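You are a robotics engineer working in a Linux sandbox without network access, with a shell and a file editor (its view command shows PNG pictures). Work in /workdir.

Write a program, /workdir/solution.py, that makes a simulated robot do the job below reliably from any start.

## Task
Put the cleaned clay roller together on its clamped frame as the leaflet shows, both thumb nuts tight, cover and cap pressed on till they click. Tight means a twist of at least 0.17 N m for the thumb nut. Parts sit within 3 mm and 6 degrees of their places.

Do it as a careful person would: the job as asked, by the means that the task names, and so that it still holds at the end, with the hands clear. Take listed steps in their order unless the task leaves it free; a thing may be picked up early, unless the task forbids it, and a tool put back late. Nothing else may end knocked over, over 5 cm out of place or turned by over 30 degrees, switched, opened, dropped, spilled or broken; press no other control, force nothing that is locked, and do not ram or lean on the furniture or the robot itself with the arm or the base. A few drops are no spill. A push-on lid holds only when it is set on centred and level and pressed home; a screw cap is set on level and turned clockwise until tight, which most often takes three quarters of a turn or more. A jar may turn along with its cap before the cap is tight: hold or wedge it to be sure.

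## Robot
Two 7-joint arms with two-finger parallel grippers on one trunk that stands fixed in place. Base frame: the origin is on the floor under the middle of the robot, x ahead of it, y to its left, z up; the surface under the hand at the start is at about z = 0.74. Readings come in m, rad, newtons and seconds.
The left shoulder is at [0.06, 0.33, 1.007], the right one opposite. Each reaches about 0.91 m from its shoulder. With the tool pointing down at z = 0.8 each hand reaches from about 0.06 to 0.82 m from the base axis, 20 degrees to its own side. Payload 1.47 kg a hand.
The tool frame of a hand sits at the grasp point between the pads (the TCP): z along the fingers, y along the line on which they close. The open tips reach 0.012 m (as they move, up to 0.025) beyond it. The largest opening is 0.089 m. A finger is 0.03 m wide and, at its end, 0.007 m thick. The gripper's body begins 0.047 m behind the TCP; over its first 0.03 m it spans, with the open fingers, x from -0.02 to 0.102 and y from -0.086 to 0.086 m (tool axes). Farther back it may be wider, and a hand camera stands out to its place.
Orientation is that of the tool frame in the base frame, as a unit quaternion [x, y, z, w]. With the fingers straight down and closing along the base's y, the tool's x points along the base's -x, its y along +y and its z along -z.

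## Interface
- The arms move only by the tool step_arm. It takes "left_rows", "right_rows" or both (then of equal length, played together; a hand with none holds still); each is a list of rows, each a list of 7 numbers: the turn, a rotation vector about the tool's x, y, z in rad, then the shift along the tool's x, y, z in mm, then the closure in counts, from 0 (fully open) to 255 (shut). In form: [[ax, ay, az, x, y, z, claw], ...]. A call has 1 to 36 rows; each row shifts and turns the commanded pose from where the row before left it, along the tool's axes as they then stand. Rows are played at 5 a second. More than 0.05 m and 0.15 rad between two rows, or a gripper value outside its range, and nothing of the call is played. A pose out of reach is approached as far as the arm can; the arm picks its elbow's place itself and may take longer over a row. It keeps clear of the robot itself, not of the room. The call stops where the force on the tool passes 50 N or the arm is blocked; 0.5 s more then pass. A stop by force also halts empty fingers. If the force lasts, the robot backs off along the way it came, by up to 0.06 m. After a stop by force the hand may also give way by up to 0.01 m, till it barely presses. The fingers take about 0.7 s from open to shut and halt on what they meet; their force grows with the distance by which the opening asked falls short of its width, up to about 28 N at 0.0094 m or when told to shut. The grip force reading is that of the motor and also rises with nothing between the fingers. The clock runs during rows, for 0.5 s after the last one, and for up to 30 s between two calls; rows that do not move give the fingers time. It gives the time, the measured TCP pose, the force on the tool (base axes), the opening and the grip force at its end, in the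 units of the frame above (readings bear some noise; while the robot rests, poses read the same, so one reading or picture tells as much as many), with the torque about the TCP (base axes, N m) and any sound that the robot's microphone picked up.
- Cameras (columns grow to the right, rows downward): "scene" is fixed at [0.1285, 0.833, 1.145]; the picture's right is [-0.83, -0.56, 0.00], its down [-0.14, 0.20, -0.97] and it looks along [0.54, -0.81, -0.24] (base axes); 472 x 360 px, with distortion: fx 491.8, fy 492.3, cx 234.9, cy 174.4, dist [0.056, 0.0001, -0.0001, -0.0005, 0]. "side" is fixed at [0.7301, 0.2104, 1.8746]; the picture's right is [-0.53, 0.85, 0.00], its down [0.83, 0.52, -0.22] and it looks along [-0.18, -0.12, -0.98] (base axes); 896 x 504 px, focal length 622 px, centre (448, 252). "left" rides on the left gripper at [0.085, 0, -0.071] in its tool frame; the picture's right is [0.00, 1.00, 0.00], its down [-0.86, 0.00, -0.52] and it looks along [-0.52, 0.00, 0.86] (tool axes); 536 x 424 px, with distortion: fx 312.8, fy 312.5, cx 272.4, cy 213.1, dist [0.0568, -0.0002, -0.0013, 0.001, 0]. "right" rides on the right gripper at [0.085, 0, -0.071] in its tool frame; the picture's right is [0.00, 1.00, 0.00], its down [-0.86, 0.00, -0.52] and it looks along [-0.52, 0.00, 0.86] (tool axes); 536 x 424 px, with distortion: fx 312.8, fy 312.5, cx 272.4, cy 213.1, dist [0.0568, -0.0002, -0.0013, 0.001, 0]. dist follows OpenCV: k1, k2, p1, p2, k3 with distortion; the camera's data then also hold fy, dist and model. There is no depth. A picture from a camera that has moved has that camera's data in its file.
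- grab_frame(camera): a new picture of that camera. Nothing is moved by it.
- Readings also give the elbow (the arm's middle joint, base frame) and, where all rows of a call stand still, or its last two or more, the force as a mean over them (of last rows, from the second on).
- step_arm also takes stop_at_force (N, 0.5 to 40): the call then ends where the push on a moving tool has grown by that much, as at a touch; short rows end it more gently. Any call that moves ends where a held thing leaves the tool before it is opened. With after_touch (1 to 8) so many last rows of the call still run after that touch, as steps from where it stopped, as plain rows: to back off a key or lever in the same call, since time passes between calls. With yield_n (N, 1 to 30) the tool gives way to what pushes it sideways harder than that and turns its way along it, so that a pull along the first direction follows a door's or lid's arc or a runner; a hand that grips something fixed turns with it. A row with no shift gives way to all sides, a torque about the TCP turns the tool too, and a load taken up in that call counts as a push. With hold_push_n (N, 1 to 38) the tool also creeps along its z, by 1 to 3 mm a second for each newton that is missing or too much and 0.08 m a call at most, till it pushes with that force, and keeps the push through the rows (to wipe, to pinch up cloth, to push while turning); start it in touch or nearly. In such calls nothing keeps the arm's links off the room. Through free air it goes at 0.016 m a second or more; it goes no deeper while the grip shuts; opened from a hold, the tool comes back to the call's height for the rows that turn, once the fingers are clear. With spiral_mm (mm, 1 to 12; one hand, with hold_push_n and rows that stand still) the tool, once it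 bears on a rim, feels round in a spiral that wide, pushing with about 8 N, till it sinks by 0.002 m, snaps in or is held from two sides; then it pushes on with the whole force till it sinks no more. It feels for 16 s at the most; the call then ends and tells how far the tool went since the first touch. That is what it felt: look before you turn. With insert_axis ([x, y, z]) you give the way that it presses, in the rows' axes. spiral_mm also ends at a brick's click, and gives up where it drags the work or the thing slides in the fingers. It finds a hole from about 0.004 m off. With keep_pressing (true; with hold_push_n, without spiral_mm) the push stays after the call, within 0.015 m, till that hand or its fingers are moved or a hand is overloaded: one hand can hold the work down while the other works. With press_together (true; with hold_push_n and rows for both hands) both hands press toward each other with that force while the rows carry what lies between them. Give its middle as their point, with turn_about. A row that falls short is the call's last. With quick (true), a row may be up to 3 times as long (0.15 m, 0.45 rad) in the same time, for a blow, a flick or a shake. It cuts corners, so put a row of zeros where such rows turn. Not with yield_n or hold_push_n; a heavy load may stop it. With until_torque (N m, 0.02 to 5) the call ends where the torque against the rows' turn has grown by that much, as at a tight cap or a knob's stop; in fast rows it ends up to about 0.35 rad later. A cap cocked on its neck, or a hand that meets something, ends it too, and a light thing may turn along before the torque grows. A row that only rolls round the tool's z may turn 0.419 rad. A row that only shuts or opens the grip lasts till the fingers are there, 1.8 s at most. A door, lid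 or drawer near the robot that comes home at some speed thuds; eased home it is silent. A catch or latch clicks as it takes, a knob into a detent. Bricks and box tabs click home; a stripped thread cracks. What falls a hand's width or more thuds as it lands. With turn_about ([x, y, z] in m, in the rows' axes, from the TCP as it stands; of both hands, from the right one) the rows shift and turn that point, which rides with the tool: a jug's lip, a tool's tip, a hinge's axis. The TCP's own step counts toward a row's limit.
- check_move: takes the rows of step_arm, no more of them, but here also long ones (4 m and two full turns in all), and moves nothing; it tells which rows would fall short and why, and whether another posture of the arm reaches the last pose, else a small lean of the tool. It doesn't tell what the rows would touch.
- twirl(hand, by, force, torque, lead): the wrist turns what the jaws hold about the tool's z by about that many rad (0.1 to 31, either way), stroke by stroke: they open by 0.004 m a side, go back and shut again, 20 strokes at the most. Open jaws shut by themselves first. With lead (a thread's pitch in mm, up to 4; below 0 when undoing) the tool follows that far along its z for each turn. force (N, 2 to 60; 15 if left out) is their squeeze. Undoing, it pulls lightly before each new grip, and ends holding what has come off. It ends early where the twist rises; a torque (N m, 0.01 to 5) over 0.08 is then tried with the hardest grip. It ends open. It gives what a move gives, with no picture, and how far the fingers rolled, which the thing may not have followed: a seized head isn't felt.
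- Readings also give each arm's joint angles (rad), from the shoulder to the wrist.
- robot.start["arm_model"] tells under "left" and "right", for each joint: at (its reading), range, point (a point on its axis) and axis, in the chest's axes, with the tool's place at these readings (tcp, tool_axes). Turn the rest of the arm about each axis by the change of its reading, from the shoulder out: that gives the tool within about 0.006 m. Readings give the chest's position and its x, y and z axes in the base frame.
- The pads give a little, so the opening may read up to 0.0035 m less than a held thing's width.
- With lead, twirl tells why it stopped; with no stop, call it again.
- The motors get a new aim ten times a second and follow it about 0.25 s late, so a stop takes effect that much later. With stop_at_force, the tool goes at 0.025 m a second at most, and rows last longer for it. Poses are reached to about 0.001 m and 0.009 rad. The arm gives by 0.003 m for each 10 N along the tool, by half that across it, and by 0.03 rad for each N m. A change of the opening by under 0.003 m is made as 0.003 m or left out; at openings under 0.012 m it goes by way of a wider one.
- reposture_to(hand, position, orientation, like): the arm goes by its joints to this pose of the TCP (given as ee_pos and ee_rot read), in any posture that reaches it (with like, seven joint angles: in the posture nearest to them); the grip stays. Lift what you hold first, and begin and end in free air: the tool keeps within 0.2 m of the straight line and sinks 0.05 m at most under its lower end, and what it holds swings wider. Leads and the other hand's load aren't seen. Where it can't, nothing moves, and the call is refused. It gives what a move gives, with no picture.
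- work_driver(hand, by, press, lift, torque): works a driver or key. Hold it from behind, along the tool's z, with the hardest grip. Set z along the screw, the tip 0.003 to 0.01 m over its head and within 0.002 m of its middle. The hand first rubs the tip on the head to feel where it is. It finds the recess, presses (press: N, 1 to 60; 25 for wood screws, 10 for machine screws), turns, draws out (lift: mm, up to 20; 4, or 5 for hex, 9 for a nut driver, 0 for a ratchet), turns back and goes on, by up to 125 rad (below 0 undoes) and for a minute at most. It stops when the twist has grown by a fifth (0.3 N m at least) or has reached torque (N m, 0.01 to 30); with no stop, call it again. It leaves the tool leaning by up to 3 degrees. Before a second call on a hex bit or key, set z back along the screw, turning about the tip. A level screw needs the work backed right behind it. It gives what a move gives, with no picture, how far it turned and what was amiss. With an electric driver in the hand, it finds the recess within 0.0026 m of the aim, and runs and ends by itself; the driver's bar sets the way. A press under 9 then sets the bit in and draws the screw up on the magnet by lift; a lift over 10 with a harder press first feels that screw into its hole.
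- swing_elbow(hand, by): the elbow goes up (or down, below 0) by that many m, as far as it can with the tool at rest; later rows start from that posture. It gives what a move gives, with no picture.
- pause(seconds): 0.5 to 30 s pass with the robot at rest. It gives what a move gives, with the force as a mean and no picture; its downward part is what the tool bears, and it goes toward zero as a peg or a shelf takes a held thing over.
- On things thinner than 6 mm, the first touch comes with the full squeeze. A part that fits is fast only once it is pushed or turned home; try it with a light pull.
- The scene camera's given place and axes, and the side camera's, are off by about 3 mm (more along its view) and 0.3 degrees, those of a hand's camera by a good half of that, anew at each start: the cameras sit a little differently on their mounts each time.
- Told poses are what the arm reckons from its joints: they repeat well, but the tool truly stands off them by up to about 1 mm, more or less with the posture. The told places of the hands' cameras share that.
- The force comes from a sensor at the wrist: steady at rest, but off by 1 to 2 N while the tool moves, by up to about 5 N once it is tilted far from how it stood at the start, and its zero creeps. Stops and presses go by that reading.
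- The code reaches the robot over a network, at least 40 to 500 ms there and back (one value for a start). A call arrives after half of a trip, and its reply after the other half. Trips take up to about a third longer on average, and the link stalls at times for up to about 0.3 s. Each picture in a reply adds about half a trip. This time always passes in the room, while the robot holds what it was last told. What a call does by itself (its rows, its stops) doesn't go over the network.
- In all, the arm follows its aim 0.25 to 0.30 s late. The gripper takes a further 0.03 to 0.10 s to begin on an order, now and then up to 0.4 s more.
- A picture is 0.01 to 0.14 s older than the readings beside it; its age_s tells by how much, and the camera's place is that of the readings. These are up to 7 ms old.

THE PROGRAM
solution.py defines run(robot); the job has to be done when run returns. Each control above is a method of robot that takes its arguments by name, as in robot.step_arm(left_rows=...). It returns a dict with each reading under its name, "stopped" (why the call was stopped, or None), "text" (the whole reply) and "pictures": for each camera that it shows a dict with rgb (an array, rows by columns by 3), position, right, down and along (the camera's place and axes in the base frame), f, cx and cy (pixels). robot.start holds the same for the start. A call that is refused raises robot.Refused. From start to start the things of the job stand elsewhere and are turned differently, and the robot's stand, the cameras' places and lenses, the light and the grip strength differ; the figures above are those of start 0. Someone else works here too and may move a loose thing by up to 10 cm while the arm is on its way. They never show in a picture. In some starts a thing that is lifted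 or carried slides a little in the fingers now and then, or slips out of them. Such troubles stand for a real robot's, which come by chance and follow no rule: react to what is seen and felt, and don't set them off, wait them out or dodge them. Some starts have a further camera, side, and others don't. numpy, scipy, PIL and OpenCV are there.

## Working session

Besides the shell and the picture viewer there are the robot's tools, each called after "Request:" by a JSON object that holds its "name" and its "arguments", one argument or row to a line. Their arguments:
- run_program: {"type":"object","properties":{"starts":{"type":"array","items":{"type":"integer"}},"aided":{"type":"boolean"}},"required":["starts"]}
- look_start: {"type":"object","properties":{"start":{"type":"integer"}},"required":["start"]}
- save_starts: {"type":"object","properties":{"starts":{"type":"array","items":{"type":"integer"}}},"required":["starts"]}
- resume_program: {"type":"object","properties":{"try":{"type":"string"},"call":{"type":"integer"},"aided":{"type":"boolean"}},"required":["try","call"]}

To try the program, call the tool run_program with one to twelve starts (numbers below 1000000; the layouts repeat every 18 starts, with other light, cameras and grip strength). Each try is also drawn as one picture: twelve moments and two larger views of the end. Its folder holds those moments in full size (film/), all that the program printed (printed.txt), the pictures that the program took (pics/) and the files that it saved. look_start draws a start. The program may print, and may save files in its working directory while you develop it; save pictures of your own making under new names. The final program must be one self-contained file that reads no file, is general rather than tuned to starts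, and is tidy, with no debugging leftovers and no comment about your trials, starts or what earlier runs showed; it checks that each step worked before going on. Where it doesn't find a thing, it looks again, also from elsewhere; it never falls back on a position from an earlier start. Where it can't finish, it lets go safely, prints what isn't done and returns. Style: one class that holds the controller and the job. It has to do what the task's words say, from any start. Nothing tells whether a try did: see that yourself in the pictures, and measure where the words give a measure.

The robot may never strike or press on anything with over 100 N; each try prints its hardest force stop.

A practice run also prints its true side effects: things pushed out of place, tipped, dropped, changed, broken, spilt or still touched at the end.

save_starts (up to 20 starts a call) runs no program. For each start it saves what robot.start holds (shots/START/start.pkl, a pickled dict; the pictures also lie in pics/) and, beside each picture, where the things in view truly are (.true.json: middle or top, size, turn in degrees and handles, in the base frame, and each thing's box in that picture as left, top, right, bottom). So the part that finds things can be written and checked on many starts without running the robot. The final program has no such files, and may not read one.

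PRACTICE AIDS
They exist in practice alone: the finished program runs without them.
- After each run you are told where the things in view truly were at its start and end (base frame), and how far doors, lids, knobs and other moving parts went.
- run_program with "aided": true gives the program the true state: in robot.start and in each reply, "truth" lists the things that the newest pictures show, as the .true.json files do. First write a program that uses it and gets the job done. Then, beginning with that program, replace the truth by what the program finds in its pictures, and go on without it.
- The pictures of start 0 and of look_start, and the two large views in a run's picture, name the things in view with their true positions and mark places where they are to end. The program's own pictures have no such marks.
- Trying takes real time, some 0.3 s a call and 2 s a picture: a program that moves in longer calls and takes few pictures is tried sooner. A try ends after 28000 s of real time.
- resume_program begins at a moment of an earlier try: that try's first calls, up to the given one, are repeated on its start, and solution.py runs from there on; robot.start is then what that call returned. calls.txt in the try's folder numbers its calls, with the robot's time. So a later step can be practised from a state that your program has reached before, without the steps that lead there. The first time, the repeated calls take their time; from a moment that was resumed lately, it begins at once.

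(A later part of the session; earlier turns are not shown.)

```bash
cd /workdir && cat src/f_find.py
```

```text
# ---------------------------------------------------------------- finding things

# Shades of each material: log(red / green), log(green / blue) and log(brightness), less the table's.
SHADES = {'table': [(0, 0, 0.05), (0, 0.02, -0.3)],
          'ground': [(0, 0, 0.05), (0, 0.02, -0.3), (0.03, 0.05, -0.7), (0.23, 0.37, -0.05)],
          'paper': [(0.02, 0.1, 0.35), (0.03, 0.12, 0.1)],
          'wood': [(0.23, 0.37, -0.05), (0.14, 0.2, 0.1), (0.27, 0.4, -0.6)],
          'brass': [(-0.02, 0.17, 0.35), (0.05, 0.35, 0.3), (0.12, 0.55, 0.15), (0.24, 0.7, -0.2),
                    (0.2, 0.58, -0.5), (0.28, 0.8, -0.85), (0.35, 1, -1.3), (0.43, 1.05, -0.9), (0.52, 1.35, -0.7)],
          'ivory': [(0, 0.09, 0.4), (0.03, 0.15, 0.15), (0.07, 0.2, -0.3), (0.1, 0.2, -0.7)],
          'brown': [(0.26, 0.28, -0.3), (0.3, 0.34, -0.8), (0.3, 0.36, -1.3)],
          'pink': [(0.67, -0.35, 0.05), (0.48, -0.25, 0.1), (0.38, -0.21, 0.12), (0.65, -0.3, -0.6),
                   (0.77, -0.33, -0.35), (0.85, -0.32, -0.8), (0.85, -0.3, -1.15)],
          'green': [(-0.32, 0.1, -0.15), (-0.2, 0.05, 0.1), (-0.28, 0.1, -0.7)],
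          'black': [(0.02, 0, -0.8), (0.06, 0.06, -1.3), (0.1, 0.1, -1.8), (0.18, 0.22, -1.4)],
          'steel': [(0, 0, 0.4), (0, 0.02, -0.15), (0.06, 0.1, -0.57), (0.26, 0.4, -0.45)]}
SHADE_SPREAD = np.array([0.09, 0.14, 0.3], np.float32)
DOUBTFUL, LIKELY, CLEAR, SURE = 0.22, 0.3, 0.34, 0.45  # credits of a sighting
SURVEY = [(540, 590), (430, 400), (640, 400), (640, 130), (430, 130),
          (430, -140), (640, -140), (640, -410), (430, -410), (540, -600)]
LOOKOUTS = list(itertools.product((420, 660), (520, 270, 20, -230, -480, -700)))
MAP_CORNER, MAP_CELL, MAP_SHAPE = (100, -900), 3, (330, 600)
LEDGES = 0.0, 11.5, 20.3, 29.5, 150.0  # the table, the frame's foot, the parts board, the cheek, the side plate


def shades_of(rgb):
    red, green, blue = np.moveaxis(np.log(rgb + 6), -1, 0)
    return np.stack([red - green, green - blue, (red + green + blue) / 3], -1)


def commonest_shade(shades, guess):
    """The centre of the cluster of shades that lies nearest to the guess."""
    for width in (0.1, 0.07, 0.05, 0.04, 0.04):
        weights = np.exp(-np.sum(((shades - guess) / (width, width, 0.5)) ** 2, 1))
        guess = (weights @ shades + 20 * guess) / (weights.sum() + 20)
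    return guess


def likeness(shot, pixels, material):
    """How much (0 to 1) the picture looks like that material at these pixels."""
    shades = (shades_of(sample(shot.rgb, pixels)) - shot.grey)[..., None, :]
    return np.exp(-0.5 * np.min(np.sum(((shades - SHADES[material]) / SHADE_SPREAD) ** 2, -1), -1))


def pixel_grid(shot, spacing):
    height, width = shot.rgb.shape[:2]
    return np.mgrid[4:width - 4:spacing, 4:height - 4:spacing].reshape(2, -1).T


def colour_match(model, pose, shots, others=()):
    """The share of the model's surface in view that has its colour in the pictures."""
    matches = [[]]
    for shot in shots:
        points, colours = in_sight(facing_skin, model, pose, shot, others)
        pixels = project(shot, apply(pose, points))
        matches += [likeness(shot, pixels[colours == colour], colour) for colour in set(colours)]
    matches = np.concatenate(matches)
    return matches.sum() / (len(matches) + 10)


def resting(model, stance):
    """The model's pose when it rests on the table in this stance, its centre over the origin."""
    pose = turn(X, stance[0]) @ turn(Z, stance[1]) @ shift(*-model.centre)
    return shift(z=TABLE - (apply(pose, model.cloud)[:, 2].min() if stance[0] else -model.centre[2])) @ pose


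@functools.cache
def set_downs(model):
    """(toll, stance as set down, stance at rest): a part may be let go tipped, as long as it falls back."""
    found = [(0, stance, stance) for stance in model.stances]
    for tilt, side in sorted({(tilt, side) for tilt, own in model.stances for _, side in model.stances
                              if tilt == 0 or tilt < 180 and side == own}):
        heights = [apply(resting(model, (tilt + extra, side)), model.skin.mean(0))[2] for extra in range(6, 90, 3)]
        brink = 6 + 3 * np.argmax(np.diff(heights) < 0)
        found += [(4 * share ** 2, (tilt + share * brink, side), (tilt, side)) for share in (0.35, 0.55, 0.75)]
    return found


def cells(points):
    """Indices of these points in a map of the table."""
    return tuple(np.clip((points[..., k] - MAP_CORNER[k]) // MAP_CELL, 0, MAP_SHAPE[k] - 1).astype(int)
                 for k in (0, 1))


def height_map(things):
    heights = np.zeros(MAP_SHAPE, np.float32)
    for model, pose in things:
        points = apply(pose, model.cloud)
        np.maximum.at(heights, cells(points), points[:, 2] - TABLE)
    return cv2.morphologyEx(heights, cv2.MORPH_CLOSE, np.ones((3, 3)))


def ledges(others):
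    """Heights over the table at which a thing may stand, each with a map of where it can."""
    heights = height_map([other for other in others if other[0] in (FRAME, BOARD, PLATE)])
    return [(level, cv2.dilate(np.uint8(np.abs(heights - level) < 3), np.ones((7, 7))) > 0) for level in LEDGES]


def edge_match(shot, view, grain, points, directions):
    """How well (0 to 1) edges at these points agree with the gradients of a blurred view."""
    pixels, normals = picture_normals(shot, points, directions)
    contrast = grain * edge_strength(view, pixels, normals) / sample(view.level, pixels)[..., 0]
    return contrast / (contrast + 0.03)


def grain_of(model, shot, centre):
    """The blur (pixels) at which the model still shows its shape."""
    size = 20 if model in ROLLERS else model.radius
    return max(size * shot.lens[0, 0] / np.linalg.norm(shot.pose[:3, 3] - centre) / 13, 1)


def open_spots(shot, pixels, z, floors, others, area):
    """Where these pixels' rays reach that height over a floor, as far as no known thing is in the way."""
    if not len(pixels):
        return np.zeros((0, 3))
    spots = [on_level(shot, pixels, z + level) for level, _ in floors]
    unclaimed = visible(shot, on_level(shot, pixels, TABLE), [other for other in others if other[0].bands])
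    spots = np.concatenate([points[where[cells(points)] & unclaimed] for points, (_, where) in zip(spots, floors)])
    middle, radius = area or (shot.pose[:3, 3], 700)
    spots = spots[np.hypot(*(spots - middle).T[:2]) < radius]
    return spots[visible(shot, spots, others)]


def batches(count, samples):
    """Slices that split so many candidates into lots of a modest size."""
    size = 40000 // samples
    return [slice(first, first + size) for first in range(0, count, size)]


def streaks(model, stance, shot, floors, others, area):
    """A roller on its side shines in a streak between darker flanks; gives the best (score, pose) pairs by that."""
    light = np.log(shot.rgb.min(2) + 6)
    pixels = pixel_grid(shot, 3)
    glint = sample(cv2.morphologyEx(light, cv2.MORPH_TOPHAT, np.ones((31, 31)))[..., None], pixels)[:, 0]
    spots = open_spots(shot, pixels[glint > 0.25], TABLE + 17, floors, others, area)
    spins = np.array([turn(Z, yaw) @ turn(X, 90) for yaw in range(0, 180, 3)])
    spot, spin = np.indices((len(spots), len(spins))).reshape(2, -1)
    for along, kept in ((np.arange(-40, 41, 40), 6000), (np.arange(-78, 79, 4), 300)):
        grid = np.array(list(itertools.product((0, -8.5, 8.5), [0], along)))
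        grids, scores = np.array([apply(pose, grid) for pose in spins]), np.zeros(len(spot))
        for lot in batches(len(spot), len(grid)):
            pixels = project(shot, grids[spin[lot]] + spots[spot[lot], None])
            middle, *flanks = np.split(sample(light[..., None], pixels)[..., 0], 3, 1)
            ridge = np.tanh(2 * (middle - np.max(flanks, 0)))
            scores[lot] = np.where(np.abs(along) < 50, ridge, -0.5 * np.maximum(ridge, 0)).mean(1)
        best = np.argsort(-scores)[:kept]
        scores, spot, spin = scores[best], spot[best], spin[best]
    found = [(score, shift(*spots[i] - 6 * Z) @ spins[k] @ shift(z=-64)) for score, i, k in zip(scores, spot, spin)]
    return [(score, polish(model, pose @ shift(z=64) @ turn(Y, yaw) @ shift(z=-64), [shot], (0, 0, 30, 0, 0, 45),
                           neighbours(model, pose, others), pose[:3, :3]))
            for score, pose in distinct(model, found, 3) for yaw in (0, 180)]


def sweep(model, stance, shot, floors, others, area):
    """Tries a resting pose at every heading on all that has its colour; gives the best (score, pose) pairs."""
    eye = apply(inverse(stance), (0, 0, TABLE + 370))
    edges, directions, *_ = facing_edges(model, eye)
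    skin, colours = facing_skin(model, eye, 600)
    inland = np.linalg.norm(skin[:, None] - edges, axis=2).min(1) * (colours == model.colour)
    anchor = apply(stance, skin[np.argmax(inland)])
    grain = grain_of(model, shot, on_level(shot, shot.lens[:2, 2], TABLE)[0])
    view = gradients(shot.rgb, grain)
    pixels = pixel_grid(shot, 1.3 * grain)
    pixels = pixels[likeness(shot, pixels, model.colour) > np.maximum(likeness(shot, pixels, 'table'), 0.25)]
    spots = open_spots(shot, pixels, anchor[2], floors, others, area)
    period = model.symmetry if abs(stance[2, 2]) > 0.9 else 360
    spins = [turn(Z, yaw) @ shift(*-anchor) @ stance for yaw in np.arange(0, period or 1, 7.5)]
    spot, spin = np.indices((len(spots), len(spins))).reshape(2, -1)
    scores, random = np.zeros(len(spot)), np.random.default_rng(0)

    def placed(points, lot):
        return np.array([apply(pose, points) for pose in spins])[spin[lot]] + spots[spot[lot], None]

    for samples, kept in ((6, 12000), (14, 2000), (40, 300), (100, 300)):
        picked, patches = random.integers(len(edges), size=samples), random.integers(len(skin), size=samples // 2)
        for lot in batches(len(spot), samples):
            points, ahead = placed(edges[picked], lot), placed(edges[picked] + directions[picked], lot)
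            scores[lot] += edge_match(shot, view, grain, points, ahead - points).sum(1)
            for colour in set(colours[patches]):
                points = placed(skin[patches][colours[patches] == colour], lot)
                scores[lot] += likeness(shot, project(shot, points), colour).sum(1)
        best = np.argsort(-scores)[:kept]
        scores, spot, spin = scores[best], spot[best], spin[best]
    return distinct(model, [(score / 240, shift(*spots[i]) @ spins[k]) for score, i, k in zip(scores, spot, spin)], 4)


def best_of(scored):
    return max(scored, key=lambda pair: pair[0], default=(0.0, None))


def distinct(model, scored, count):
    """The best of these (score, pose) pairs that differ from one another."""
    chosen = []
    for score, pose in sorted(scored, key=lambda pair: -pair[0]):
        marks = apply(pose, model.centre + model.radius * np.array([0 * Z, Z, X * (model.symmetry == 360)]))
        if all(np.linalg.norm(marks - other, axis=1).max() > 0.35 * model.radius for *_, other in chosen):
            chosen.append((score, pose, marks))
            if len(chosen) == count:
                break
    return [(score, pose) for score, pose, _ in chosen]


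def polish(model, pose, shots, reach, others=(), axes=np.eye(3), pivot=None, effort=1):
    """Searches for a better pose within that reach (along and about the axes), in ever finer rounds."""
    basis, random = np.kron(np.eye(2), axes) * np.array(reach, float), np.random.default_rng(0)
    centre = apply(pose, model.centre if pivot is None else pivot)
    views = []
    for shot in shots:
        points, directions, *_ = in_sight(facing_edges, model, pose, shot, others)
        skin, colours = in_sight(facing_skin, model, pose, shot, others)
        if len(points) > 15:
            picked, grain = random.integers(len(points), size=70), min(grain_of(model, shot, centre), 3)
            views.append((shot, gradients(shot.rgb, grain), grain, apply(pose, points[picked]),
                          directions[picked] @ pose[:3, :3].T, apply(pose, skin[colours == model.colour][:25])))
    states = np.r_[np.zeros((1, 6)), random.uniform(-1, 1, (700 * effort, 6))]
    for scatter in (0.2, 0.1, 0.05, 0.0):
        twists = states @ basis.T
        spins, scores = Rotation.from_rotvec(np.radians(twists[:, 3:])).as_matrix(), np.zeros(len(states))

        def moved(points):
            return (points - centre) @ spins.transpose(0, 2, 1) + (centre + twists[:, None, :3])

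        for shot, view, grain, points, directions, skin in views:
            scores += edge_match(shot, view, grain, moved(points), directions).sum(1)
            scores += likeness(shot, project(shot, moved(skin)), model.colour).sum(1)
        best = states[np.argsort(-scores)[:12 * effort]]
        states = np.clip(np.r_[best, random.normal(np.repeat(best, 16, 0), scatter)], -1, 1)
    return nudged(pose, basis @ best[0], centre) if views else pose


def credit(model, pose, shots, support, others):
    """How sure (0 to 1) it is that the model stands at this pose, by its edges and its colours."""
    return support * np.sqrt(colour_match(model, pose, shots, others))


def neighbours(model, pose, others):
    centre = apply(pose, model.centre)
    return [(other, place) for other, place in others
            if np.linalg.norm(apply(place, other.centre) - centre) < other.radius + model.radius + 90]


def plausible(model, pose, shots, others):
    """Whether the model would stand clear of the other things, with bare table or one of them around it."""
    others, points = neighbours(model, pose, others), apply(pose, model.coarse)
    centre = apply(pose, model.centre)
    core, rim = points - 3 * unit(points - centre), points + 9 * unit((points - centre) * (1, 1, 0))
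    for other, place in others:
        if (inside(other.solids, apply(inverse(place), core)).mean() > 0.25
                or other.bands and model.bands and np.linalg.norm(apply(place, other.centre) - centre) < 15):
            return False
    parts = [other for other in others if other[0].bands and model.bands]
    if not any(visible(shot, on_level(shot, project(shot, centre), TABLE + 1), parts) for shot in shots) and parts:
        return False
    rim[:, 2] = TABLE + 0.5
    around = [likeness(shot, project(shot, rim[visible(shot, rim, [(model, pose), *others])]), 'ground')
              for shot in shots]
    return model in (FRAME, PLATE) or np.mean(np.concatenate([np.ones(8), *around]) > 0.3) > 0.6


def grounded(model, pose, eye):
    """The pose moved along the line of sight until the model's lowest point is on the nearest ledge."""
    gaps = apply(pose, model.cloud)[:, 2].min() - TABLE - np.array(LEDGES)
    ray = apply(pose, model.centre) - eye
    return shift(*-ray / ray[2] * np.clip(min(gaps, key=abs), -6, 6)) @ pose


def flipped(model, pose, axis, degrees):
    """The pose turned about one of the model's own axes through its centre."""
    return pose @ shift(*model.centre) @ turn(axis, degrees) @ shift(*-model.centre)


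def squared(model, pose):
    """A round part that lies on its side is rolled until its x axis is level."""
    return pose if model.symmetry else pose @ turn(Z, -roll_of(pose))


def sunk(model, pose):
    return max(TABLE - apply(pose, model.cloud)[:, 2].min(), 0)


def examine(model, pose, shots, others, reach):
    """Settles a pose that may be off by that reach, or turned to a like heading. Gives (credit, pose)."""
    near = neighbours(model, pose, others)
    seeing = [shot for shot in shots if in_view(shot, apply(pose, model.coarse)).mean() > 0.3]
    if not seeing:
        return 0.0, pose
    level = abs(pose[2, 2]) > 0.9
    spin = 16 if model is GEAR else 10 if model.symmetry or not level else 0
    starts = [(pose, 0.25, 0.2) if level else (pose, 0.4, 8)]
    if model is PLATE:
        starts = [(shift(*pose[:2, 3], TABLE) @ turn(Z, heading(pose)), 0.25, 0.2), (pose, 3, 12)]
    results = []
    for start, lift, tipping in starts:
        tries = [start]
        if reach:
            start = polish(model, start, seeing, (reach, reach, 4 * (lift - 0.25), tipping, tipping, spin), near)
            tries = [flipped(model, start, Z, yaw) for yaw in model.twins]
        if reach and model in ROLLERS and not level:  # its shine may draw it aside
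            tries += [shift(*aside * np.cross(Z, pose[:3, 2])) @ place for place, asides
                      in ((pose, (-3, 0, 3)), (start, (-5, 5))) for aside in asides]
        for twin in tries:
            for _ in range(1 if level else 2):
                twin = twin if level else grounded(model, twin, seeing[-1].pose[:3, 3])
                twin, support = fit(model, twin, seeing, (3, 3, lift, tipping / 2, tipping / 2, spin / 2), others=near)
            odd = max(min(abs(lean(twin) - tilt) for tilt, _ in (UPRIGHT, *model.stances)) - 15, 0)
            trust = 1 - 0.02 * lift - 0.03 * sunk(model, twin) - 0.02 * odd
            results.append((trust * credit(model, twin, seeing, support, near), squared(model, twin)))
    return best_of(results)


def shares_seen(model, pose, shots, others):
    """How much of the model each picture would show."""
    return [visible(shot, apply(pose, model.coarse), neighbours(model, pose, others)).mean() + 0.01 for shot in shots]


def locate(model, shots, others, stances, area=None):
    """The likeliest places of such a thing as (credit, pose) pairs; what is partly out of view counts less.
    An area (middle, radius) narrows the search."""
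    floors = ledges(others)[:None if model.bands else 1]
    found = []
    for stance in stances:
        propose = streaks if model in ROLLERS else sweep
        guesses = [guess for shot in shots
                   for guess in propose(model, resting(model, stance), shot, floors, others, area)]
        found += [examine(model, pose, shots, others, 13) for _, pose in distinct(model, guesses, 6)]
    return [(score * np.any([in_view(shot, apply(pose, model.coarse)) for shot in shots], 0).mean()
             * min(max(shares_seen(model, pose, shots, others)) / 0.5, 1), pose)
            for score, pose in found if plausible(model, pose, shots, others)]


def weigh(model, pose, shots, others):
    """The mean credit of a pose in these pictures, each counting by how much of the model it shows."""
    others = neighbours(model, pose, others)
    shares = shares_seen(model, pose, shots, others)
    fits = [fit(model, pose, [shot], [0.4] * 6, (2, 1.5), others=others) for shot in shots]
    credits = [credit(model, near, [shot], support, others) for shot, (near, support) in zip(shots, fits)]
    return np.average(credits, weights=shares) * min(max(shares) / 0.5, 1) * (1 - 0.03 * sunk(model, pose))


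def make_out(model, guess, seats, shots, others):
    """The likeliest (credit, pose) of a part in close pictures, whether it rests in a stance or lies aslant.
    Of poses with like credits, that one wins which accounts for more edges."""

    def evidence(pair):
        near = neighbours(model, pair[1], others)
        return pair[0] * sum(np.sum(1 + in_sight(facing_edges, model, pair[1], shot, near)[3]) for shot in shots) ** 0.75

    guesses = [guess, *seats] + [flipped(model, guess, X, 180)] * (INVERTED in model.stances)
    found = [examine(model, pose, shots, others, 5) for pose in guesses]
    found += locate(model, shots, others, model.stances, (apply(guess, model.centre), 50 + model.radius))
    scored = [(weigh(model, pose, shots, others), pose) for _, pose in distinct(model, found, 5)]
    reach = np.array([5, 5, 8] + [min(700 / model.radius, 35)] * 3)
    for count in (4, 2):
        for _, pose in distinct(model, scored, count):
            near = neighbours(model, pose, others)
            for scale, effort in ((1, 10 - count), (0.6, 3), (0.3, 2)):
                pose = polish(model, pose, shots, scale * reach, near, effort=effort)
            for yaw in model.twins:
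                twin = fit(model, flipped(model, pose, Z, yaw), shots, (2, 2, 2, 5, 5, 5), others=near)[0]
                scored.append((0.9 * weigh(model, twin, shots, near), squared(model, twin)))
    return max(scored, key=evidence)


def at_seat(model, pose, seat):
    error = inverse(seat) @ pose
    return (np.linalg.norm(np.maximum(error[:3, 3], (-np.inf, -np.inf, 0))) < 3 and lean(error) < 6
            and (model.symmetry != 360 or abs(heading(error)) < 6))


def map_points(z):
    x, y = (np.indices(MAP_SHAPE) + 0.5) * MAP_CELL + np.reshape(MAP_CORNER, (2, 1, 1))
    return np.dstack([x, y, np.full(MAP_SHAPE, z)])


def material_maps(shots, z, materials):
    """For each material a map of its mean likeness at height z; 0 where no picture shows."""
    points = map_points(z).reshape(-1, 3)
    sums, counts = np.zeros((len(materials), len(points)), np.float32), np.zeros(len(points), np.float32)
    for shot in shots:
        seen = in_view(shot, points, 2)
        sums[:, seen] += [likeness(shot, project(shot, points[seen]), material) for material in materials]
        counts += seen
    return (sums / np.maximum(counts, 1)).reshape(-1, *MAP_SHAPE)


def leaflet_pose(contrast, frame, shots):
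    """Finds the leaflet by the line behind the frame where the table gives way to paper, then by its edges."""
    strip = np.array(list(itertools.product(range(-210, 211, 20), (-12, -7.5, -3, 3, 7.5, 12), [0])))
    spots = frame[:3, 3] + list(itertools.product(range(100, 400, 2), range(-200, 201, 10), [0]))
    yaws = np.arange(-114, -65, 2)
    scores = np.array([contrast[cells(spots[:, None] + apply(turn(Z, yaw), strip))] @ np.sign(strip[:, 1])
                       for yaw in yaws])
    yaw, spot = np.unravel_index(np.argmax(scores), scores.shape)
    pose = shift(*spots[spot]) @ turn(Z, yaws[yaw]) @ turn(X, 60)
    pose = fit(SHEET, pose, shots, (1, 8, 1, 0.2, 0.2, 2), (9, 6, 3, 2), pivot=np.zeros(3))[0]
    ends = np.array(list(itertools.product((-210, 210), range(10, 300, 10), [0])))

    def brighter_inside(pose):
        total = 0.0
        for shot in shots:
            seen = ends[in_view(shot, apply(pose, ends))]
            inner, outer = (shades_of(sample(shot.rgb, project(shot, apply(pose, seen * (scale, 1, 1)))))[:, 2]
                            for scale in (0.985, 1.015))
            total += np.clip(inner - outer, -0.2, 0.2).sum()
        return total

    return max((pose @ shift(aside) for aside in range(-40, 41, 2)), key=brighter_inside)
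```

```bash
cd /workdir && cat src/m_move.py src/n_look.py
```

```text
# ---------------------------------------------------------------- the robot at work

class Setback(Exception):
    """A step didn't work out as planned."""


class RollerAssembly:
    """Moves the two arms, keeps track of the things on the table, and does the job.

    A thing is 'lost' until a picture shows it, and then 'seen'. After a surprise it is 'doubtful' until
    a look from several sides makes its pose 'certain'. Then it is 'held', and in the end 'fixed'."""

    def __init__(self, robot):
        self.robot = robot
        self.readings, self.clicks = dict(robot.start), 0
        self.things = [Record(model=model, pose=None, state='lost', seats=[], decoys=[], fast=False, hunts=0)
                       for model in (FRAME, BOARD, *(step.model for step in LEAFLET))]
        self.frame, self.board = self.things[:2]
        self.frames = {}  # the frame's pose as each arm sees it
        self.clutter, self.bare = np.zeros((0, 3)), np.zeros(MAP_SHAPE, np.uint8)
        self.sockets = []  # the holes that the rollers stood in, in the axes of the parts board
        self.mishaps = []  # hands and poses of the tool that led to trouble in the present step
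        self.claws = dict.fromkeys(HANDS, 0)
        self.loads = dict.fromkeys(HANDS)
        self.mounts = dict.fromkeys(HANDS, CAMERA_MOUNT)
        self.greys = dict.fromkeys(HANDS, np.array([0.0, 0.0, 5.0]))
        self.shoulders, self.wrist_senses, self.camera_offsets, self.rests = {}, {}, {}, {}
        for hand, side in zip(HANDS, (1, -1)):
            arm = robot.start['arm_model'][hand]
            self.shoulders[hand] = 1000 * np.add(robot.start['chest position'], arm['point'][1])
            self.wrist_senses[hand] = np.sign(np.dot(arm['axis'][6], arm['tool_axes'][2]))
            self.camera_offsets[hand] = (told_camera(robot.start['pictures'][hand])
                                         - self.tool(hand) @ CAMERA_MOUNT)[:3, 3]
            self.rests[hand] = tool_at(self.shoulders[hand], np.array([430, side * 620, 1060]), -Z, 0)

    # ------------------------------------------------------------ readings and moves

    def call(self, control, **arguments):
        reply = getattr(self.robot, control)(**arguments)
        self.readings.update(reply)
        self.clicks += 'snap' in reply['text']
        return reply

    def tool(self, hand):
        pose = shift(*1000 * np.array(self.readings[hand + '_ee_pos']))
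        pose[:3, :3] = Rotation.from_quat(self.readings[hand + '_ee_rot']).as_matrix()
        return pose

    def opening(self, hand):
        return 1000 * self.readings[hand + '_opening']

    def mishap(self, hand, tool, reason):
        """Notes a pose for later plans to keep away from, and gives the setback to raise."""
        self.mishaps.append((hand, tool))
        return Setback(reason)

    def play(self, hand, poses, **options):
        """Leads the tool through these poses; the reply tells whether it was stopped."""
        rows = rows_along([self.tool(hand), *poses], self.claws[hand])
        for first in range(0, len(rows), 36):
            reply = self.call('step_arm', **{hand + '_rows': rows[first:first + 36]}, **options)
            if reply['stopped'] or 'out of reach' in reply['text']:
                break
        return reply

    def glide(self, hand, goal, stride=25.0, **options):
        return self.play(hand, straight(self.tool(hand), goal, stride) + [goal] * 2, **options)

    def settle(self, hand, goal, tolerance=0.45):
        """Goes to a pose nearby, as exactly as the joints allow."""
        for _ in range(4):
            error = inverse(goal) @ self.tool(hand)
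            if np.linalg.norm(error[:3, 3] * (1, 1, 0.6)) < tolerance and angle_between(error, np.eye(4)) < 0.3:
                return
            if self.glide(hand, goal)['stopped']:
                raise self.mishap(hand, goal, 'the hand was stopped')
            tolerance += 0.1

    def rise(self, hand, by):
        return self.glide(hand, shift(z=by) @ self.tool(hand), stride=10)

    def lower(self, hand, height, force=7.0):
        """Goes slowly down to that height or to a touch, and gives the way that is left."""
        tool = self.tool(hand)
        self.glide(hand, shift(z=height - tool[2, 3]) @ tool, stride=5, stop_at_force=force)
        return self.tool(hand)[2, 3] - height

    def push(self, hand, force, poses=None, **options):
        """Presses straight down with that force, standing still or going through these poses."""
        tool = self.tool(hand)
        return self.play(hand, poses or [tool] * 10, hold_push_n=force,
                         insert_axis=[*map(float, -tool[2, :3])], **options)

    def set_opening(self, hand, opening):
        self.claws[hand] = int(np.clip(round((OPEN - opening) / 0.35), 0, 255))
        return self.call('step_arm', **{hand + '_rows': [[0] * 6 + [self.claws[hand]]]})

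    def ready_fingers(self, hand, opening):
        """Sets the opening of the empty hand, after rising as far as it takes to have room for that."""
        tool, cloud = self.tool(hand), self.obstacles(detail='coarse')
        lift = next((z for z in range(0, 200, 15) if hand_room(shift(z=z) @ tool, opening, cloud, 3) is not None), 0)
        if lift:
            self.rise(hand, lift)
        self.set_opening(hand, opening)

    def in_reach(self, hand, poses):
        """Asks the robot whether the arm can follow these poses from its present posture."""
        picked = np.unique(np.linspace(0, len(poses) - 1, 36).round().astype(int))
        rows = rows_along([self.tool(hand), *(poses[k] for k in picked)], self.claws[hand])
        return 'fall short' not in self.robot.check_move(**{hand + '_rows': rows})['text']

    # ------------------------------------------------------------ paths

    def obstacles(self, *without, detail='cloud'):
        """Surface points of all that stands on the table. Hands come from above, so what overhangs fills all below."""
        points = [self.clutter]
        for model, pose in self.others(*without):
            points.append(apply(pose, getattr(model, detail)))
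            if model in (PLATE, CRANK):
                points += [apply(pose, model.coarse) - drop * Z for drop in np.arange(12, pose[2, 3] - TABLE, 12)]
        points = np.concatenate(points)
        return points[points[:, 2] > TABLE + 1.5]

    def passable(self, hand, tool, cloud):
        """Whether the arm and its load have room to spare at this pose of the tool."""
        shoulder, load = self.shoulders[hand], self.loads[hand]
        if slack_of(shoulder, tool) < 4:
            return False
        if load:
            pose, model = tool @ inverse(load.grasp), load.model
            gaps = box_gaps(np.array([[model.low, model.high]]), apply(inverse(pose), cloud))
            if gaps.min(initial=apply(pose, model.coarse)[:, 2].min() - TABLE) < 14:
                return False
        return hand_room(tool, self.opening(hand), cloud, 7.5) is not None and arm_room(shoulder, tool, cloud) > 12

    def routes(self, hand, goal):
        """Clear ways to the goal, the lowest first: straight up, across in a bow, and straight down."""
        shoulder, start = self.shoulders[hand], self.tool(hand)
        joint = self.wrist_senses[hand] * np.degrees(self.readings[hand + '_joint angles'][6])
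        cloud = self.obstacles(detail='coarse')
        ends = [[lifted for lifted in (shift(z=z) @ pose for z in (0, 15, 35, 70, 110, 150, 190, 240, 300))
                 if self.passable(hand, lifted, cloud)] for pose in (start, goal)]
        choices = itertools.product(*ends, (0, 50, 110, 180), (0, 0.2, 0.4))
        for a, b, rise, draw in sorted(choices, key=lambda c: c[0][2, 3] + c[1][2, 3] + 1.5 * c[2] + 400 * c[3]):
            twists = joint + wrapped(wrist_of(shoulder, a)[1] - joint), wrist_of(shoulder, b)[1]

            def across(share):
                position = a[:3, 3] + share * (b[:3, 3] - a[:3, 3])
                position += np.sin(np.pi * share) * (rise * Z + draw * (shoulder - position) * (1, 1, 0))
                axis = unit(a[:3, 2] + share * (b[:3, 2] - a[:3, 2]))
                return tool_at(shoulder, position, axis, np.interp(share, (0, 1), twists))

            count = int((distance(a, b) + 2 * rise + 900 * draw + 2 * abs(twists[1] - twists[0])) / 14) + 3
            shares = sorted(np.linspace(0, 1, count)[1:-1], key=lambda share: (share * 61.8) % 1)
            if all(self.passable(hand, across(share), cloud) for share in shares):
                yield ((straight(start, a) if distance(start, a) else []) + eased(across)
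                       + (straight(b, goal) if distance(b, goal) else []))

    def travel(self, hand, goal, then=()):
        """Goes to the goal round the obstacles, in a posture that also reaches the poses after it."""
        other = HANDS[hand == 'left']
        if goal is not self.rests[hand] and not self.loads[other]:
            self.withdraw(other)
        for remedy in (None, self.raise_elbow, self.start_afresh):
            if remedy:
                remedy(hand)
            poses = next((poses for poses in itertools.islice(self.routes(hand, goal), 3)
                          if self.in_reach(hand, [*poses, *then])), None)
            if poses:
                reply = self.play(hand, poses + [goal] * 2)
                if distance(self.tool(hand), goal) < 12 and not reply['stopped']:
                    return
                if 'out of reach' not in reply['text']:
                    raise self.mishap(hand, goal, 'the arm was stopped on its way')
        raise self.mishap(hand, goal, 'no way leads there')

    def withdraw(self, hand):
        if distance(self.tool(hand), self.rests[hand]) > 20:
            self.travel(hand, self.rests[hand])
            if abs(self.readings[hand + '_joint angles'][2]) > 0.7:
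                self.start_afresh(hand)

    def raise_elbow(self, hand):
        with contextlib.suppress(self.robot.Refused):
            self.call('swing_elbow', hand=hand, by=0.2)

    def start_afresh(self, hand):
        """Takes the arm to its resting place and into a plain posture, far from its joints' ends."""
        rest = self.rests[hand]
        if distance(self.tool(hand), rest) > 20:
            poses = next(self.routes(hand, rest), [])
            while len(poses) > 1 and not self.in_reach(hand, poses):
                poses = poses[:int(0.8 * len(poses))]
            self.play(hand, poses or [self.tool(hand)])
            self.glide(hand, shift(z=max(rest[2, 3] - self.tool(hand)[2, 3], 0)) @ self.tool(hand))
        with contextlib.suppress(self.robot.Refused):
            self.call('reposture_to', hand=hand, position=list(rest[:3, 3] / 1000),
                      orientation=list(Rotation.from_matrix(rest[:3, :3]).as_quat()),
                      like=[-0.65, 0.0, 0.0, 1.7, 0.0, 1.4, 0.0])

    # ------------------------------------------------------------ looking

    def snap(self, hand):
        picture = self.robot.grab_frame(camera=hand)['pictures'][hand]
        tool = shift(*-self.camera_offsets[hand]) @ told_camera(picture) @ inverse(CAMERA_MOUNT)
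        return self.develop(hand, make_shot(picture, tool, self.opening(hand)))

    def develop(self, hand, shot):
        """Gives a picture its camera's true pose, and the shade that the table has in it."""
        shot.hand, shot.pose = hand, shot.tool @ self.mounts[hand]
        shot.grey = commonest_shade(shades_of(sample(shot.rgb, pixel_grid(shot, 6))), self.greys[hand])
        return shot

    def overview(self, x, y):
        """A picture from high above this spot, or as near to it as an arm gets."""
        hand = HANDS[int(y < 0)]
        shoulder, camera = self.shoulders[hand], downward(90 if hand == 'left' else -90) @ turn(Z, 90)
        tool = shift(max(x, 400), y, TABLE + 370) @ camera @ inverse(CAMERA_MOUNT)
        while slack_of(shoulder, tool) < 15:
            tool = shift(*10 * unit((shoulder - tool[:3, 3]) * (1, 1, 0))) @ tool
        self.travel(hand, tool)
        return self.snap(hand)

    def tune_camera(self, hand, shots):
        self.mounts[hand] = calibrate(shots)
        middle = map_points(TABLE)[57:200:2, 200:400:2].reshape(-1, 3)
        shades = np.concatenate([shades_of(sample(shot.rgb, project(shot, middle[in_view(shot, middle)])))
                                 for shot in shots])
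        self.greys[hand] = commonest_shade(shades, np.median(shades, 0))
        for shot in shots:
            self.develop(hand, shot)

    def others(self, *without):
        """Model and pose of all else whose place is known."""
        return [(thing.model, thing.pose) for thing in self.things
                if thing not in without and thing.state not in ('held', 'lost')]

    def vacant(self, slots, thing):
        """The poses of those slots of the parts board that no other thing stands in."""
        poses = [self.board.pose @ slot for slot in slots if self.board.state != 'lost']
        return [pose for pose in poses if all(np.hypot(*(pose - other)[:2, 3]) > 8 for _, other in self.others(thing))]

    def recognise(self, thing, shots):
        """Looks for a thing in these pictures: in its slots, upright, and then in any stance.
        Gives the best (credit, pose), which is taken for the thing if it is likely."""
        model, others = thing.model, self.others(thing)
        slots = self.vacant([turn(Z, yaw) @ shift(*slot) for slot in SLOTS.get(model, ()) for yaw in (0, 180)], thing)
        best = 0.0, None
        for stances in (None, model.stances[:1], model.stances[1:]):
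            found = ([examine(model, slot, shots, others, 0) for slot in slots + thing.seats] if stances is None
                     else locate(model, shots, others, stances))
            best = best_of([best, *((score - 0.13 * self.doubts(thing, pose), pose) for score, pose in found)])
            if best[0] > LIKELY:
                thing.pose, thing.state = best[1], 'seen'
                break
        return best

    @staticmethod
    def doubts(thing, pose):
        """How often a closer look has failed to find the thing at this pose."""
        return sum(np.linalg.norm(apply(pose, thing.model.centre) - decoy) < 12 for decoy in thing.decoys)

    @staticmethod
    def give_up_on(part, reason):
        """Notes that what was taken for the part may be something else, and gives the setback to raise."""
        part.state = 'lost'
        part.decoys.append(apply(part.pose, part.model.centre))
        return Setback(reason)

    def follow_board(self, shots):
        """Sees whether the parts board has been moved, along with all that stands on it."""
        board, before = self.board, self.board.pose
        riders = {thing: thing.state for thing in self.things
                  if thing.model in SLOTS and thing.state not in ('held', 'lost') and before is not None
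                  and inside(BOARD.solids, apply(inverse(before), thing.pose[:3, 3] - 2 * Z))}
        for thing in riders:
            thing.state = 'lost'
        if self.recognise(board, shots)[0] > LIKELY and before is not None:
            board.pose = min(board.pose, board.pose @ turn(Z, 180), key=lambda pose: angle_between(pose, before))
        for thing, state in riders.items():
            thing.pose, thing.state = board.pose @ inverse(before) @ thing.pose, state

    def viewpoints(self, hand, thing):
        """The poses of the tool from which a thing can be seen closely, each with its line of sight and its merit."""
        model, cloud = thing.model, self.obstacles(detail='coarse')
        others = neighbours(model, thing.pose, self.others(thing))
        points = apply(thing.pose, thinned(model.coarse, model.radius / 2))
        for yaw, pitch, farther in itertools.product(range(0, 360, 30), (0, 20, 35, -50), (1, 1.5)):
            sight = apply(downward(yaw, pitch), SIGHT)
            eye = apply(thing.pose, model.centre) - farther * (115 + 1.5 * model.radius) * sight
            tool = shift(*eye) @ downward(yaw, pitch) @ shift(*-CAMERA_MOUNT[:3, 3])
            cost = strain(self.shoulders[hand], tool)
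            if cost < np.inf and self.passable(hand, tool, cloud):
                hidden = np.mean(np.any([hidden_by(*other, eye, points) for other in others], 0))
                merit = 1.3 - hidden - 0.1 * cost - 0.4 * farther + 0.1 * sight[2] ** 2
                yield Record(hand=hand, tool=tool, sight=sight, merit=merit)

    def look_around(self, thing):
        """Close pictures of a thing from three sides, by the hand that gets the better views."""
        views = max((list(self.viewpoints(hand, thing)) for hand in HANDS),
                    key=lambda views: sum(max(view.merit, 0.01) ** 2 for view in views))
        shots = []
        for _ in range(min(len(views), 6)):
            view = max(views, key=lambda view: view.merit)
            views.remove(view)
            for other in views:
                other.merit -= np.exp(-np.sum((other.sight - view.sight) ** 2) / 0.3)
            with contextlib.suppress(Setback):
                self.travel(view.hand, view.tool)
                shots.append(self.snap(view.hand))
            if len(shots) == 3:
                break
        return shots or [self.overview(*thing.pose[:2, 3])]

    def scrutinise(self, part):
        """Makes certain how a part lies, by a close look from several sides."""
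        model = part.model
        if model in SLOTS and self.board.state != 'lost' and distance(part.pose, self.board.pose) < 150:
            self.follow_board([self.overview(*part.pose[:2, 3])])
        score, pose = make_out(model, part.pose, part.seats, self.look_around(part), self.others(part))
        if score < CLEAR - 0.02 * part.hunts:
            raise self.give_up_on(part, 'a closer look does not show it')
        part.pose, part.state = pose, 'certain' if apart(model, pose, part.pose) < 30 + model.radius else 'doubtful'

    def vantages(self, thing):
        """Sets of pictures: of where a thing was last, then of all the table, and into the frame's corners."""
        spots = LOOKOUTS
        if thing.pose is not None:
            last = thing.pose[:2, 3]
            spots = [last, last + (0, 70), *sorted(spots, key=lambda spot: np.linalg.norm(spot - last))]
        shots = []
        for count, spot in enumerate(spots):
            with contextlib.suppress(Setback):
                shots = [*shots[-1:], self.overview(*spot)]
                yield shots
                if count == 3 and thing.seats:
                    yield self.look_around(self.frame)

    def search(self, thing):
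        """Looks for a thing anew. If no picture shows it clearly, a part is taken to be where it is likeliest."""
        best = 0.0, None
        for shots in self.vantages(thing):
            if thing.model in SLOTS:
                self.follow_board(shots)
            best = best_of([best, self.recognise(thing, shots)])
            if best[0] > LIKELY:
                break
        else:
            thing.hunts += 1
            if best[0] < DOUBTFUL / 2 or not thing.model.bands:
                thing.decoys.clear()
                raise Setback(f'the {thing.model.name} is nowhere to be seen')
        thing.pose, thing.state = best[1], 'doubtful' if thing.model.bands else 'seen'

    def survey(self):
        """Looks the table over, and finds the frame, the parts and what stands in the way."""
        for hand in HANDS:
            self.start_afresh(hand)
        shots = [self.overview(*spot) for spot in SURVEY]
        for hand in HANDS:
            self.tune_camera(hand, [shot for shot in shots if shot.hand == hand])
        self.take_stock(shots)
        for thing in self.things:
            if thing.state == 'lost':
                with contextlib.suppress(Setback):
                    self.search(thing)
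        self.sockets = [inverse(self.board.pose) @ shift(*pose[:3, 3]) for model, pose in self.others()
                        if model in ROLLERS and lean(pose) < 10 and self.board.state != 'lost']

    def take_stock(self, shots):
        if self.recognise(self.frame, shots)[0] <= LIKELY:
            self.search(self.frame)
        self.frame.state = 'fixed'
        for hand in HANDS:
            self.frames[hand] = fit(FRAME, self.frame.pose, [shot for shot in shots if shot.hand == hand],
                                    (2, 2, 1, 0.1, 0.1, 0.5))[0]
        table, paper, wood = material_maps(shots, TABLE + 2, ('table', 'paper', 'wood'))
        scene = make_shot(self.robot.start['pictures']['scene'], shift(z=-1000), OPEN)
        scene.pose = told_camera(self.robot.start['pictures']['scene'])
        self.things.append(Record(model=SHEET, pose=leaflet_pose(paper - table, self.frame.pose, [*shots, scene]),
                                  state='fixed'))
        for thing in sorted(self.things, key=lambda thing: -thing.model.radius):
            if thing.state == 'lost':
                self.recognise(thing, shots)
        known = cv2.dilate(np.uint8(height_map(self.others()) > 2), np.ones((7, 7)))
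        self.bare = cv2.medianBlur(np.uint8(table > 0.55) | known, 5)
        inland = cv2.morphologyEx(self.bare, cv2.MORPH_CLOSE, np.ones((41, 41)))
        wooden = map_points(TABLE)[cv2.medianBlur(np.uint8(wood > 0.6), 3) * inland > known]
        self.clutter = np.concatenate([wooden + z * Z for z in (4, 8, 12)])
```

```bash
cd /workdir && cat src/o_plan.py src/q_job.py
```

```text
    # ------------------------------------------------------------ planning

    def station(self, model, pose, cloud, step=None):
        """A place to take or put a part, or its seat in that step, with the cost of each hold (columns) for
        either hand. A cost is rough, and blind to the cloud, until it is worked out, which also settles the grasp."""
        ways, shoulders = holds(model), [self.shoulders[hand] for hand in HANDS]
        lift, openings = (step.entry + 20, ways.widths + SNUG) if step else (HOVER, ways.widths + SLACK)
        nearby = functools.cache(lambda: cloud[np.linalg.norm(cloud[:, :2] - pose[:2, 3], axis=1) < 330])

        def arm_costs(tools):
            costs = np.array([np.maximum(strain(shoulder, tools), strain(shoulder, shift(z=lift) @ tools))
                              for shoulder in shoulders]) + tilt_cost(tools)
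            for hand, tool in self.mishaps:
                if np.hypot(*(tool - pose)[:2, 3]) < 90:
                    costs[HANDS.index(hand)] += EASY * np.exp(-2 * np.sum((tools - tool)[:, :3, :3] ** 2, (1, 2)))
            return costs

        def work_out(hold):
            costs = arm_costs(tools[hold]) + own[hold]
            for tool, column in zip(tools[hold], costs.T):
                gaps = hand_room(tool, openings[hold], nearby(), 1.2) if column.min() < np.inf else None
                if gaps is None or hand_room(tool, ways.widths[hold], nearby(), 0.8) is None:
                    column += np.inf
                else:
                    column += [crowding(gaps) if arm_room(shoulder, tool, nearby()) > 15 else np.inf
                               for shoulder in shoulders]
            station.costs[:, hold], station.grasps[hold] = costs.min(1), ways.grasps[hold, costs.argmin(1)]

        tools = pose @ ways.grasps
        own, rough = ways.costs[:, None] / 2 + swing_cost(model, tools), np.full((2, *tools.shape[:2]), np.inf)
        for opening in set(openings):
            chosen = ((openings == opening) & (ways.skews <= (step.skew if step else 360)))[:, None]
            chosen = chosen & (tilt_cost(tools) < np.inf)
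            rough[:, chosen] = arm_costs(tools[chosen]) + crowding(table_room(tools[chosen], opening)) + 0.3
        station = Record(pose=pose, costs=(rough + own).min(2), grasps={}, work_out=work_out, toll=0, ahead=0)
        station.rest = station
        return station

    def free_spots(self, part):
        """A few roomy spots on the bare table, near the middle."""
        free = np.uint8(self.bare & (height_map(self.others(part)) < 1))
        room = MAP_CELL * cv2.distanceTransform(free, cv2.DIST_L2, 3) - part.model.radius
        points = map_points(0).reshape(-1, 3)[room.ravel() > 15]
        merits = np.minimum(room[room > 15], 70) - 0.15 * np.linalg.norm(points - MIDDLE, axis=1)
        spots = []
        while len(points) and len(spots) < 3:
            spots.append(points[np.argmax(merits)])
            apart = np.linalg.norm(points - spots[-1], axis=1) > 130
            points, merits = points[apart], merits[apart]
        return spots

    def stopovers(self, part, cloud):
        """Stations that leave the part no further from upright, in levels by their stance: on the bare table,
        and for a fallen roller in the holes of the parts board."""
        model, tilt, levels = part.model, lean(part.pose), {}
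        roll = roll_of(part.pose) if model.symmetry == 90 else 0

        @functools.cache
        def station(spot, yaw, stance):
            return self.station(model, shift(*spot) @ turn(Z, yaw) @ resting(model, np.add(stance, (0, roll))), cloud)

        for spot, (toll, down, rest) in itertools.product(map(tuple, self.free_spots(part)), set_downs(model)):
            if down[0] < tilt + (-30 if toll else 25):
                for yaw in range(0, 360 if down[0] else model.symmetry or 1, 45):
                    stop = station(spot, yaw, down)
                    stop.rest, stop.toll = station(spot, yaw, rest), REGRASP + toll
                    levels.setdefault(rest[0], []).append(stop)
        if model in ROLLERS and tilt > 20:
            for socket, yaw in itertools.product(self.vacant(self.sockets, part), range(0, 90, 15)):
                levels.setdefault(0, []).append(self.station(model, socket @ turn(Z, yaw), cloud))
                levels[0][-1].toll = REGRASP
        return [levels[key] for key in sorted(levels)]

    def plan(self, part, step, direct=True):
        """The first leg of the part's cheapest way to its seat, by stopovers if need be. None if there is no way."""
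        model, cloud, pose = part.model, self.obstacles(part), self.frame.pose @ step.seat
        if model in ROLLERS and lean(part.pose) > 45:  # a fallen roller goes in as it has rolled
            pose = pose @ turn(Z, 15 * round(roll_of(part.pose) / 15) - heading(step.seat))
        start, seat = self.station(model, part.pose, cloud), self.station(model, pose, cloud, step)
        levels = [] if direct and best_leg(start, seat).cost < EASY else self.stopovers(part, cloud)
        while True:
            link(start, levels, seat, direct)
            if start.ahead == np.inf:
                return None
            route = [start]
            while route[-1] is not seat:
                route.append(route[-1].following)
            legs = [best_leg(stop.rest, stop.following) for stop in route[:-1]]
            if sum(leg.cost + stop.toll for leg, stop in zip(legs, route)) < start.ahead + 0.5:
                break
        side, hold, target = legs[0].side, legs[0].hold, route[1]
        grasp = start.grasps[hold][side]
        return Record(hand=HANDS[side], width=holds(model).widths[hold], grasp=grasp, cost=start.ahead,
                      target=target.pose @ target.grasps[hold][side] @ inverse(grasp), rest=target.rest.pose,
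                      final=target is seat, route=route)

    def fingertip(self, part, spot, ways):
        """The best hand and pose to set the shut fingers on that spot of a part, and the best of the
        (cost, shift) ways to move them from there."""
        cloud, options = self.obstacles(part), []
        cloud = cloud[np.linalg.norm(cloud[:, :2] - spot[:2], axis=1) < 330]
        for yaw, pitch in itertools.product(range(0, 360, 15), (0, 20, -20, 40, -40)):
            tool = shift(*spot) @ downward(yaw, pitch) @ shift(-11 * np.sign(pitch), 0, -tip_reach(0))
            for cost, way in ways:
                tools = [shift(*share * way) @ tool for share in (0, 0.5, 1)]
                gaps = [hand_room(pose, 0, cloud, 1.5) for pose in tools]
                if all(gap is not None for gap in gaps):
                    cost += abs(pitch) / 20 + crowding(np.min(gaps, 0))
                    options += [(cost + max(strain(shoulder, pose) for pose in (*tools, shift(z=30) @ tool)),
                                 hand, tool, way)
                                for hand, shoulder in self.shoulders.items() if arm_room(shoulder, tool, cloud) > 15]
        cost, *best = min(options, key=lambda option: option[0], default=[np.inf])
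        if cost == np.inf:
            raise self.give_up_on(part, 'it is out of reach')
        return best

    def ways_out(self, part):
        """A few (cost, shift) ways to slide a part to where it has more room."""
        points = apply(part.pose, part.model.coarse)
        cloud = self.obstacles(part, detail='coarse')
        cloud = cropped(cloud, points.min(0) + (-110, -110, 4), points.max(0) + 110)
        ways = []
        for way in 35 * np.c_[ring(12), np.zeros(12)]:
            gaps = [np.linalg.norm(points[:, None, :2] + share * way[:2] - cloud[:, :2], axis=2).min(initial=70)
                    for share in (0, 0.3, 0.6, 1)]
            inward = unit((MIDDLE - points.mean(0)) * (1, 1, 0)) @ way
            ways.append((2 * max(min(gaps[0], 6) - min(gaps), 0) - gaps[-1] / 5 - inward / 35, way))
        return sorted(ways, key=lambda pair: pair[0])[:3]

    def gets_walled_in(self, part, step):
        """Whether the part will be hard to reach once the steps before its own are done."""
        clouds = [self.obstacles(part), *(apply(self.frame.pose @ earlier.seat, earlier.model.cloud)
                                          for earlier in LEAFLET[:LEAFLET.index(step)])]
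        now, later = (self.station(part.model, part.pose, cloud) for cloud in (clouds[0], np.concatenate(clouds)))
        return best_leg(later, later).cost > best_leg(now, now).cost + 2 * EASY

    # ------------------------------------------------------------ the job

    def spare(self, step):
        """The parts for this step that aren't fitted yet."""
        return [thing for thing in self.things if thing.model is step.model and thing.state != 'fixed']

    def take_on(self, part, step, direct):
        """Does what comes next for a part: finds it, looks closer, frees it, or takes it one leg further."""
        if part.state == 'lost':
            self.search(part)
        if part.state == 'doubtful':
            self.scrutinise(part)
            if direct and (part.fast or not step.fixing) and at_seat(part.model, part.pose, part.seats[0]):
                part.state = 'fixed'
            return
        leg = self.plan(part, step, direct)
        if leg:
            self.pick(part, leg)
            if leg.final:
                self.install(part, step, leg)
            else:
                self.set_down(leg.hand, leg.target)
                part.pose, part.state = leg.rest, 'seen' if lean(leg.target) < 5 else 'doubtful'
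        elif part.state == 'certain':
            self.drag_out(part)
        else:
            part.state = 'doubtful'

    def advance(self, part, step, direct=True):
        try:
            self.take_on(part, step, direct)
        except (Setback, self.robot.Refused) as trouble:
            print(f'The {step.model.name} needs another try: {trouble}.')
            self.free_hands()

    def fetch_early(self):
        """Brings forward the parts that the growing roller would wall in."""
        for step in LEAFLET:
            for part in self.spare(step):
                for _ in range(10):
                    if part.pose is None or not self.gets_walled_in(part, step):
                        break
                    self.advance(part, step, direct=False)

    def accomplish(self, step):
        seat, self.mishaps = self.frame.pose @ step.seat, []
        part = min(self.spare(step), key=lambda thing: np.inf if thing.pose is None else distance(thing.pose, seat))
        part.seats = [seat]
        for _ in range(40):
            self.advance(part, step)
            if part.state == 'fixed':
                return
            if part.hunts > 2 and part.state == 'lost':
                break
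        raise Setback(f'the {step.model.name} could not be fitted')

    def work(self):
        done = 0
        try:
            self.survey()
            self.fetch_early()
            for step in LEAFLET:
                self.accomplish(step)
                done += 1
            print('The clay roller is put together.')
        except (Setback, self.robot.Refused) as trouble:
            print(f'Stopped: {trouble}. Not fitted:', ', '.join(step.model.name for step in LEAFLET[done:]))
        for hand in HANDS:
            with contextlib.suppress(Setback, self.robot.Refused):
                self.withdraw(hand)


def run(robot):
    RollerAssembly(robot).work()
```

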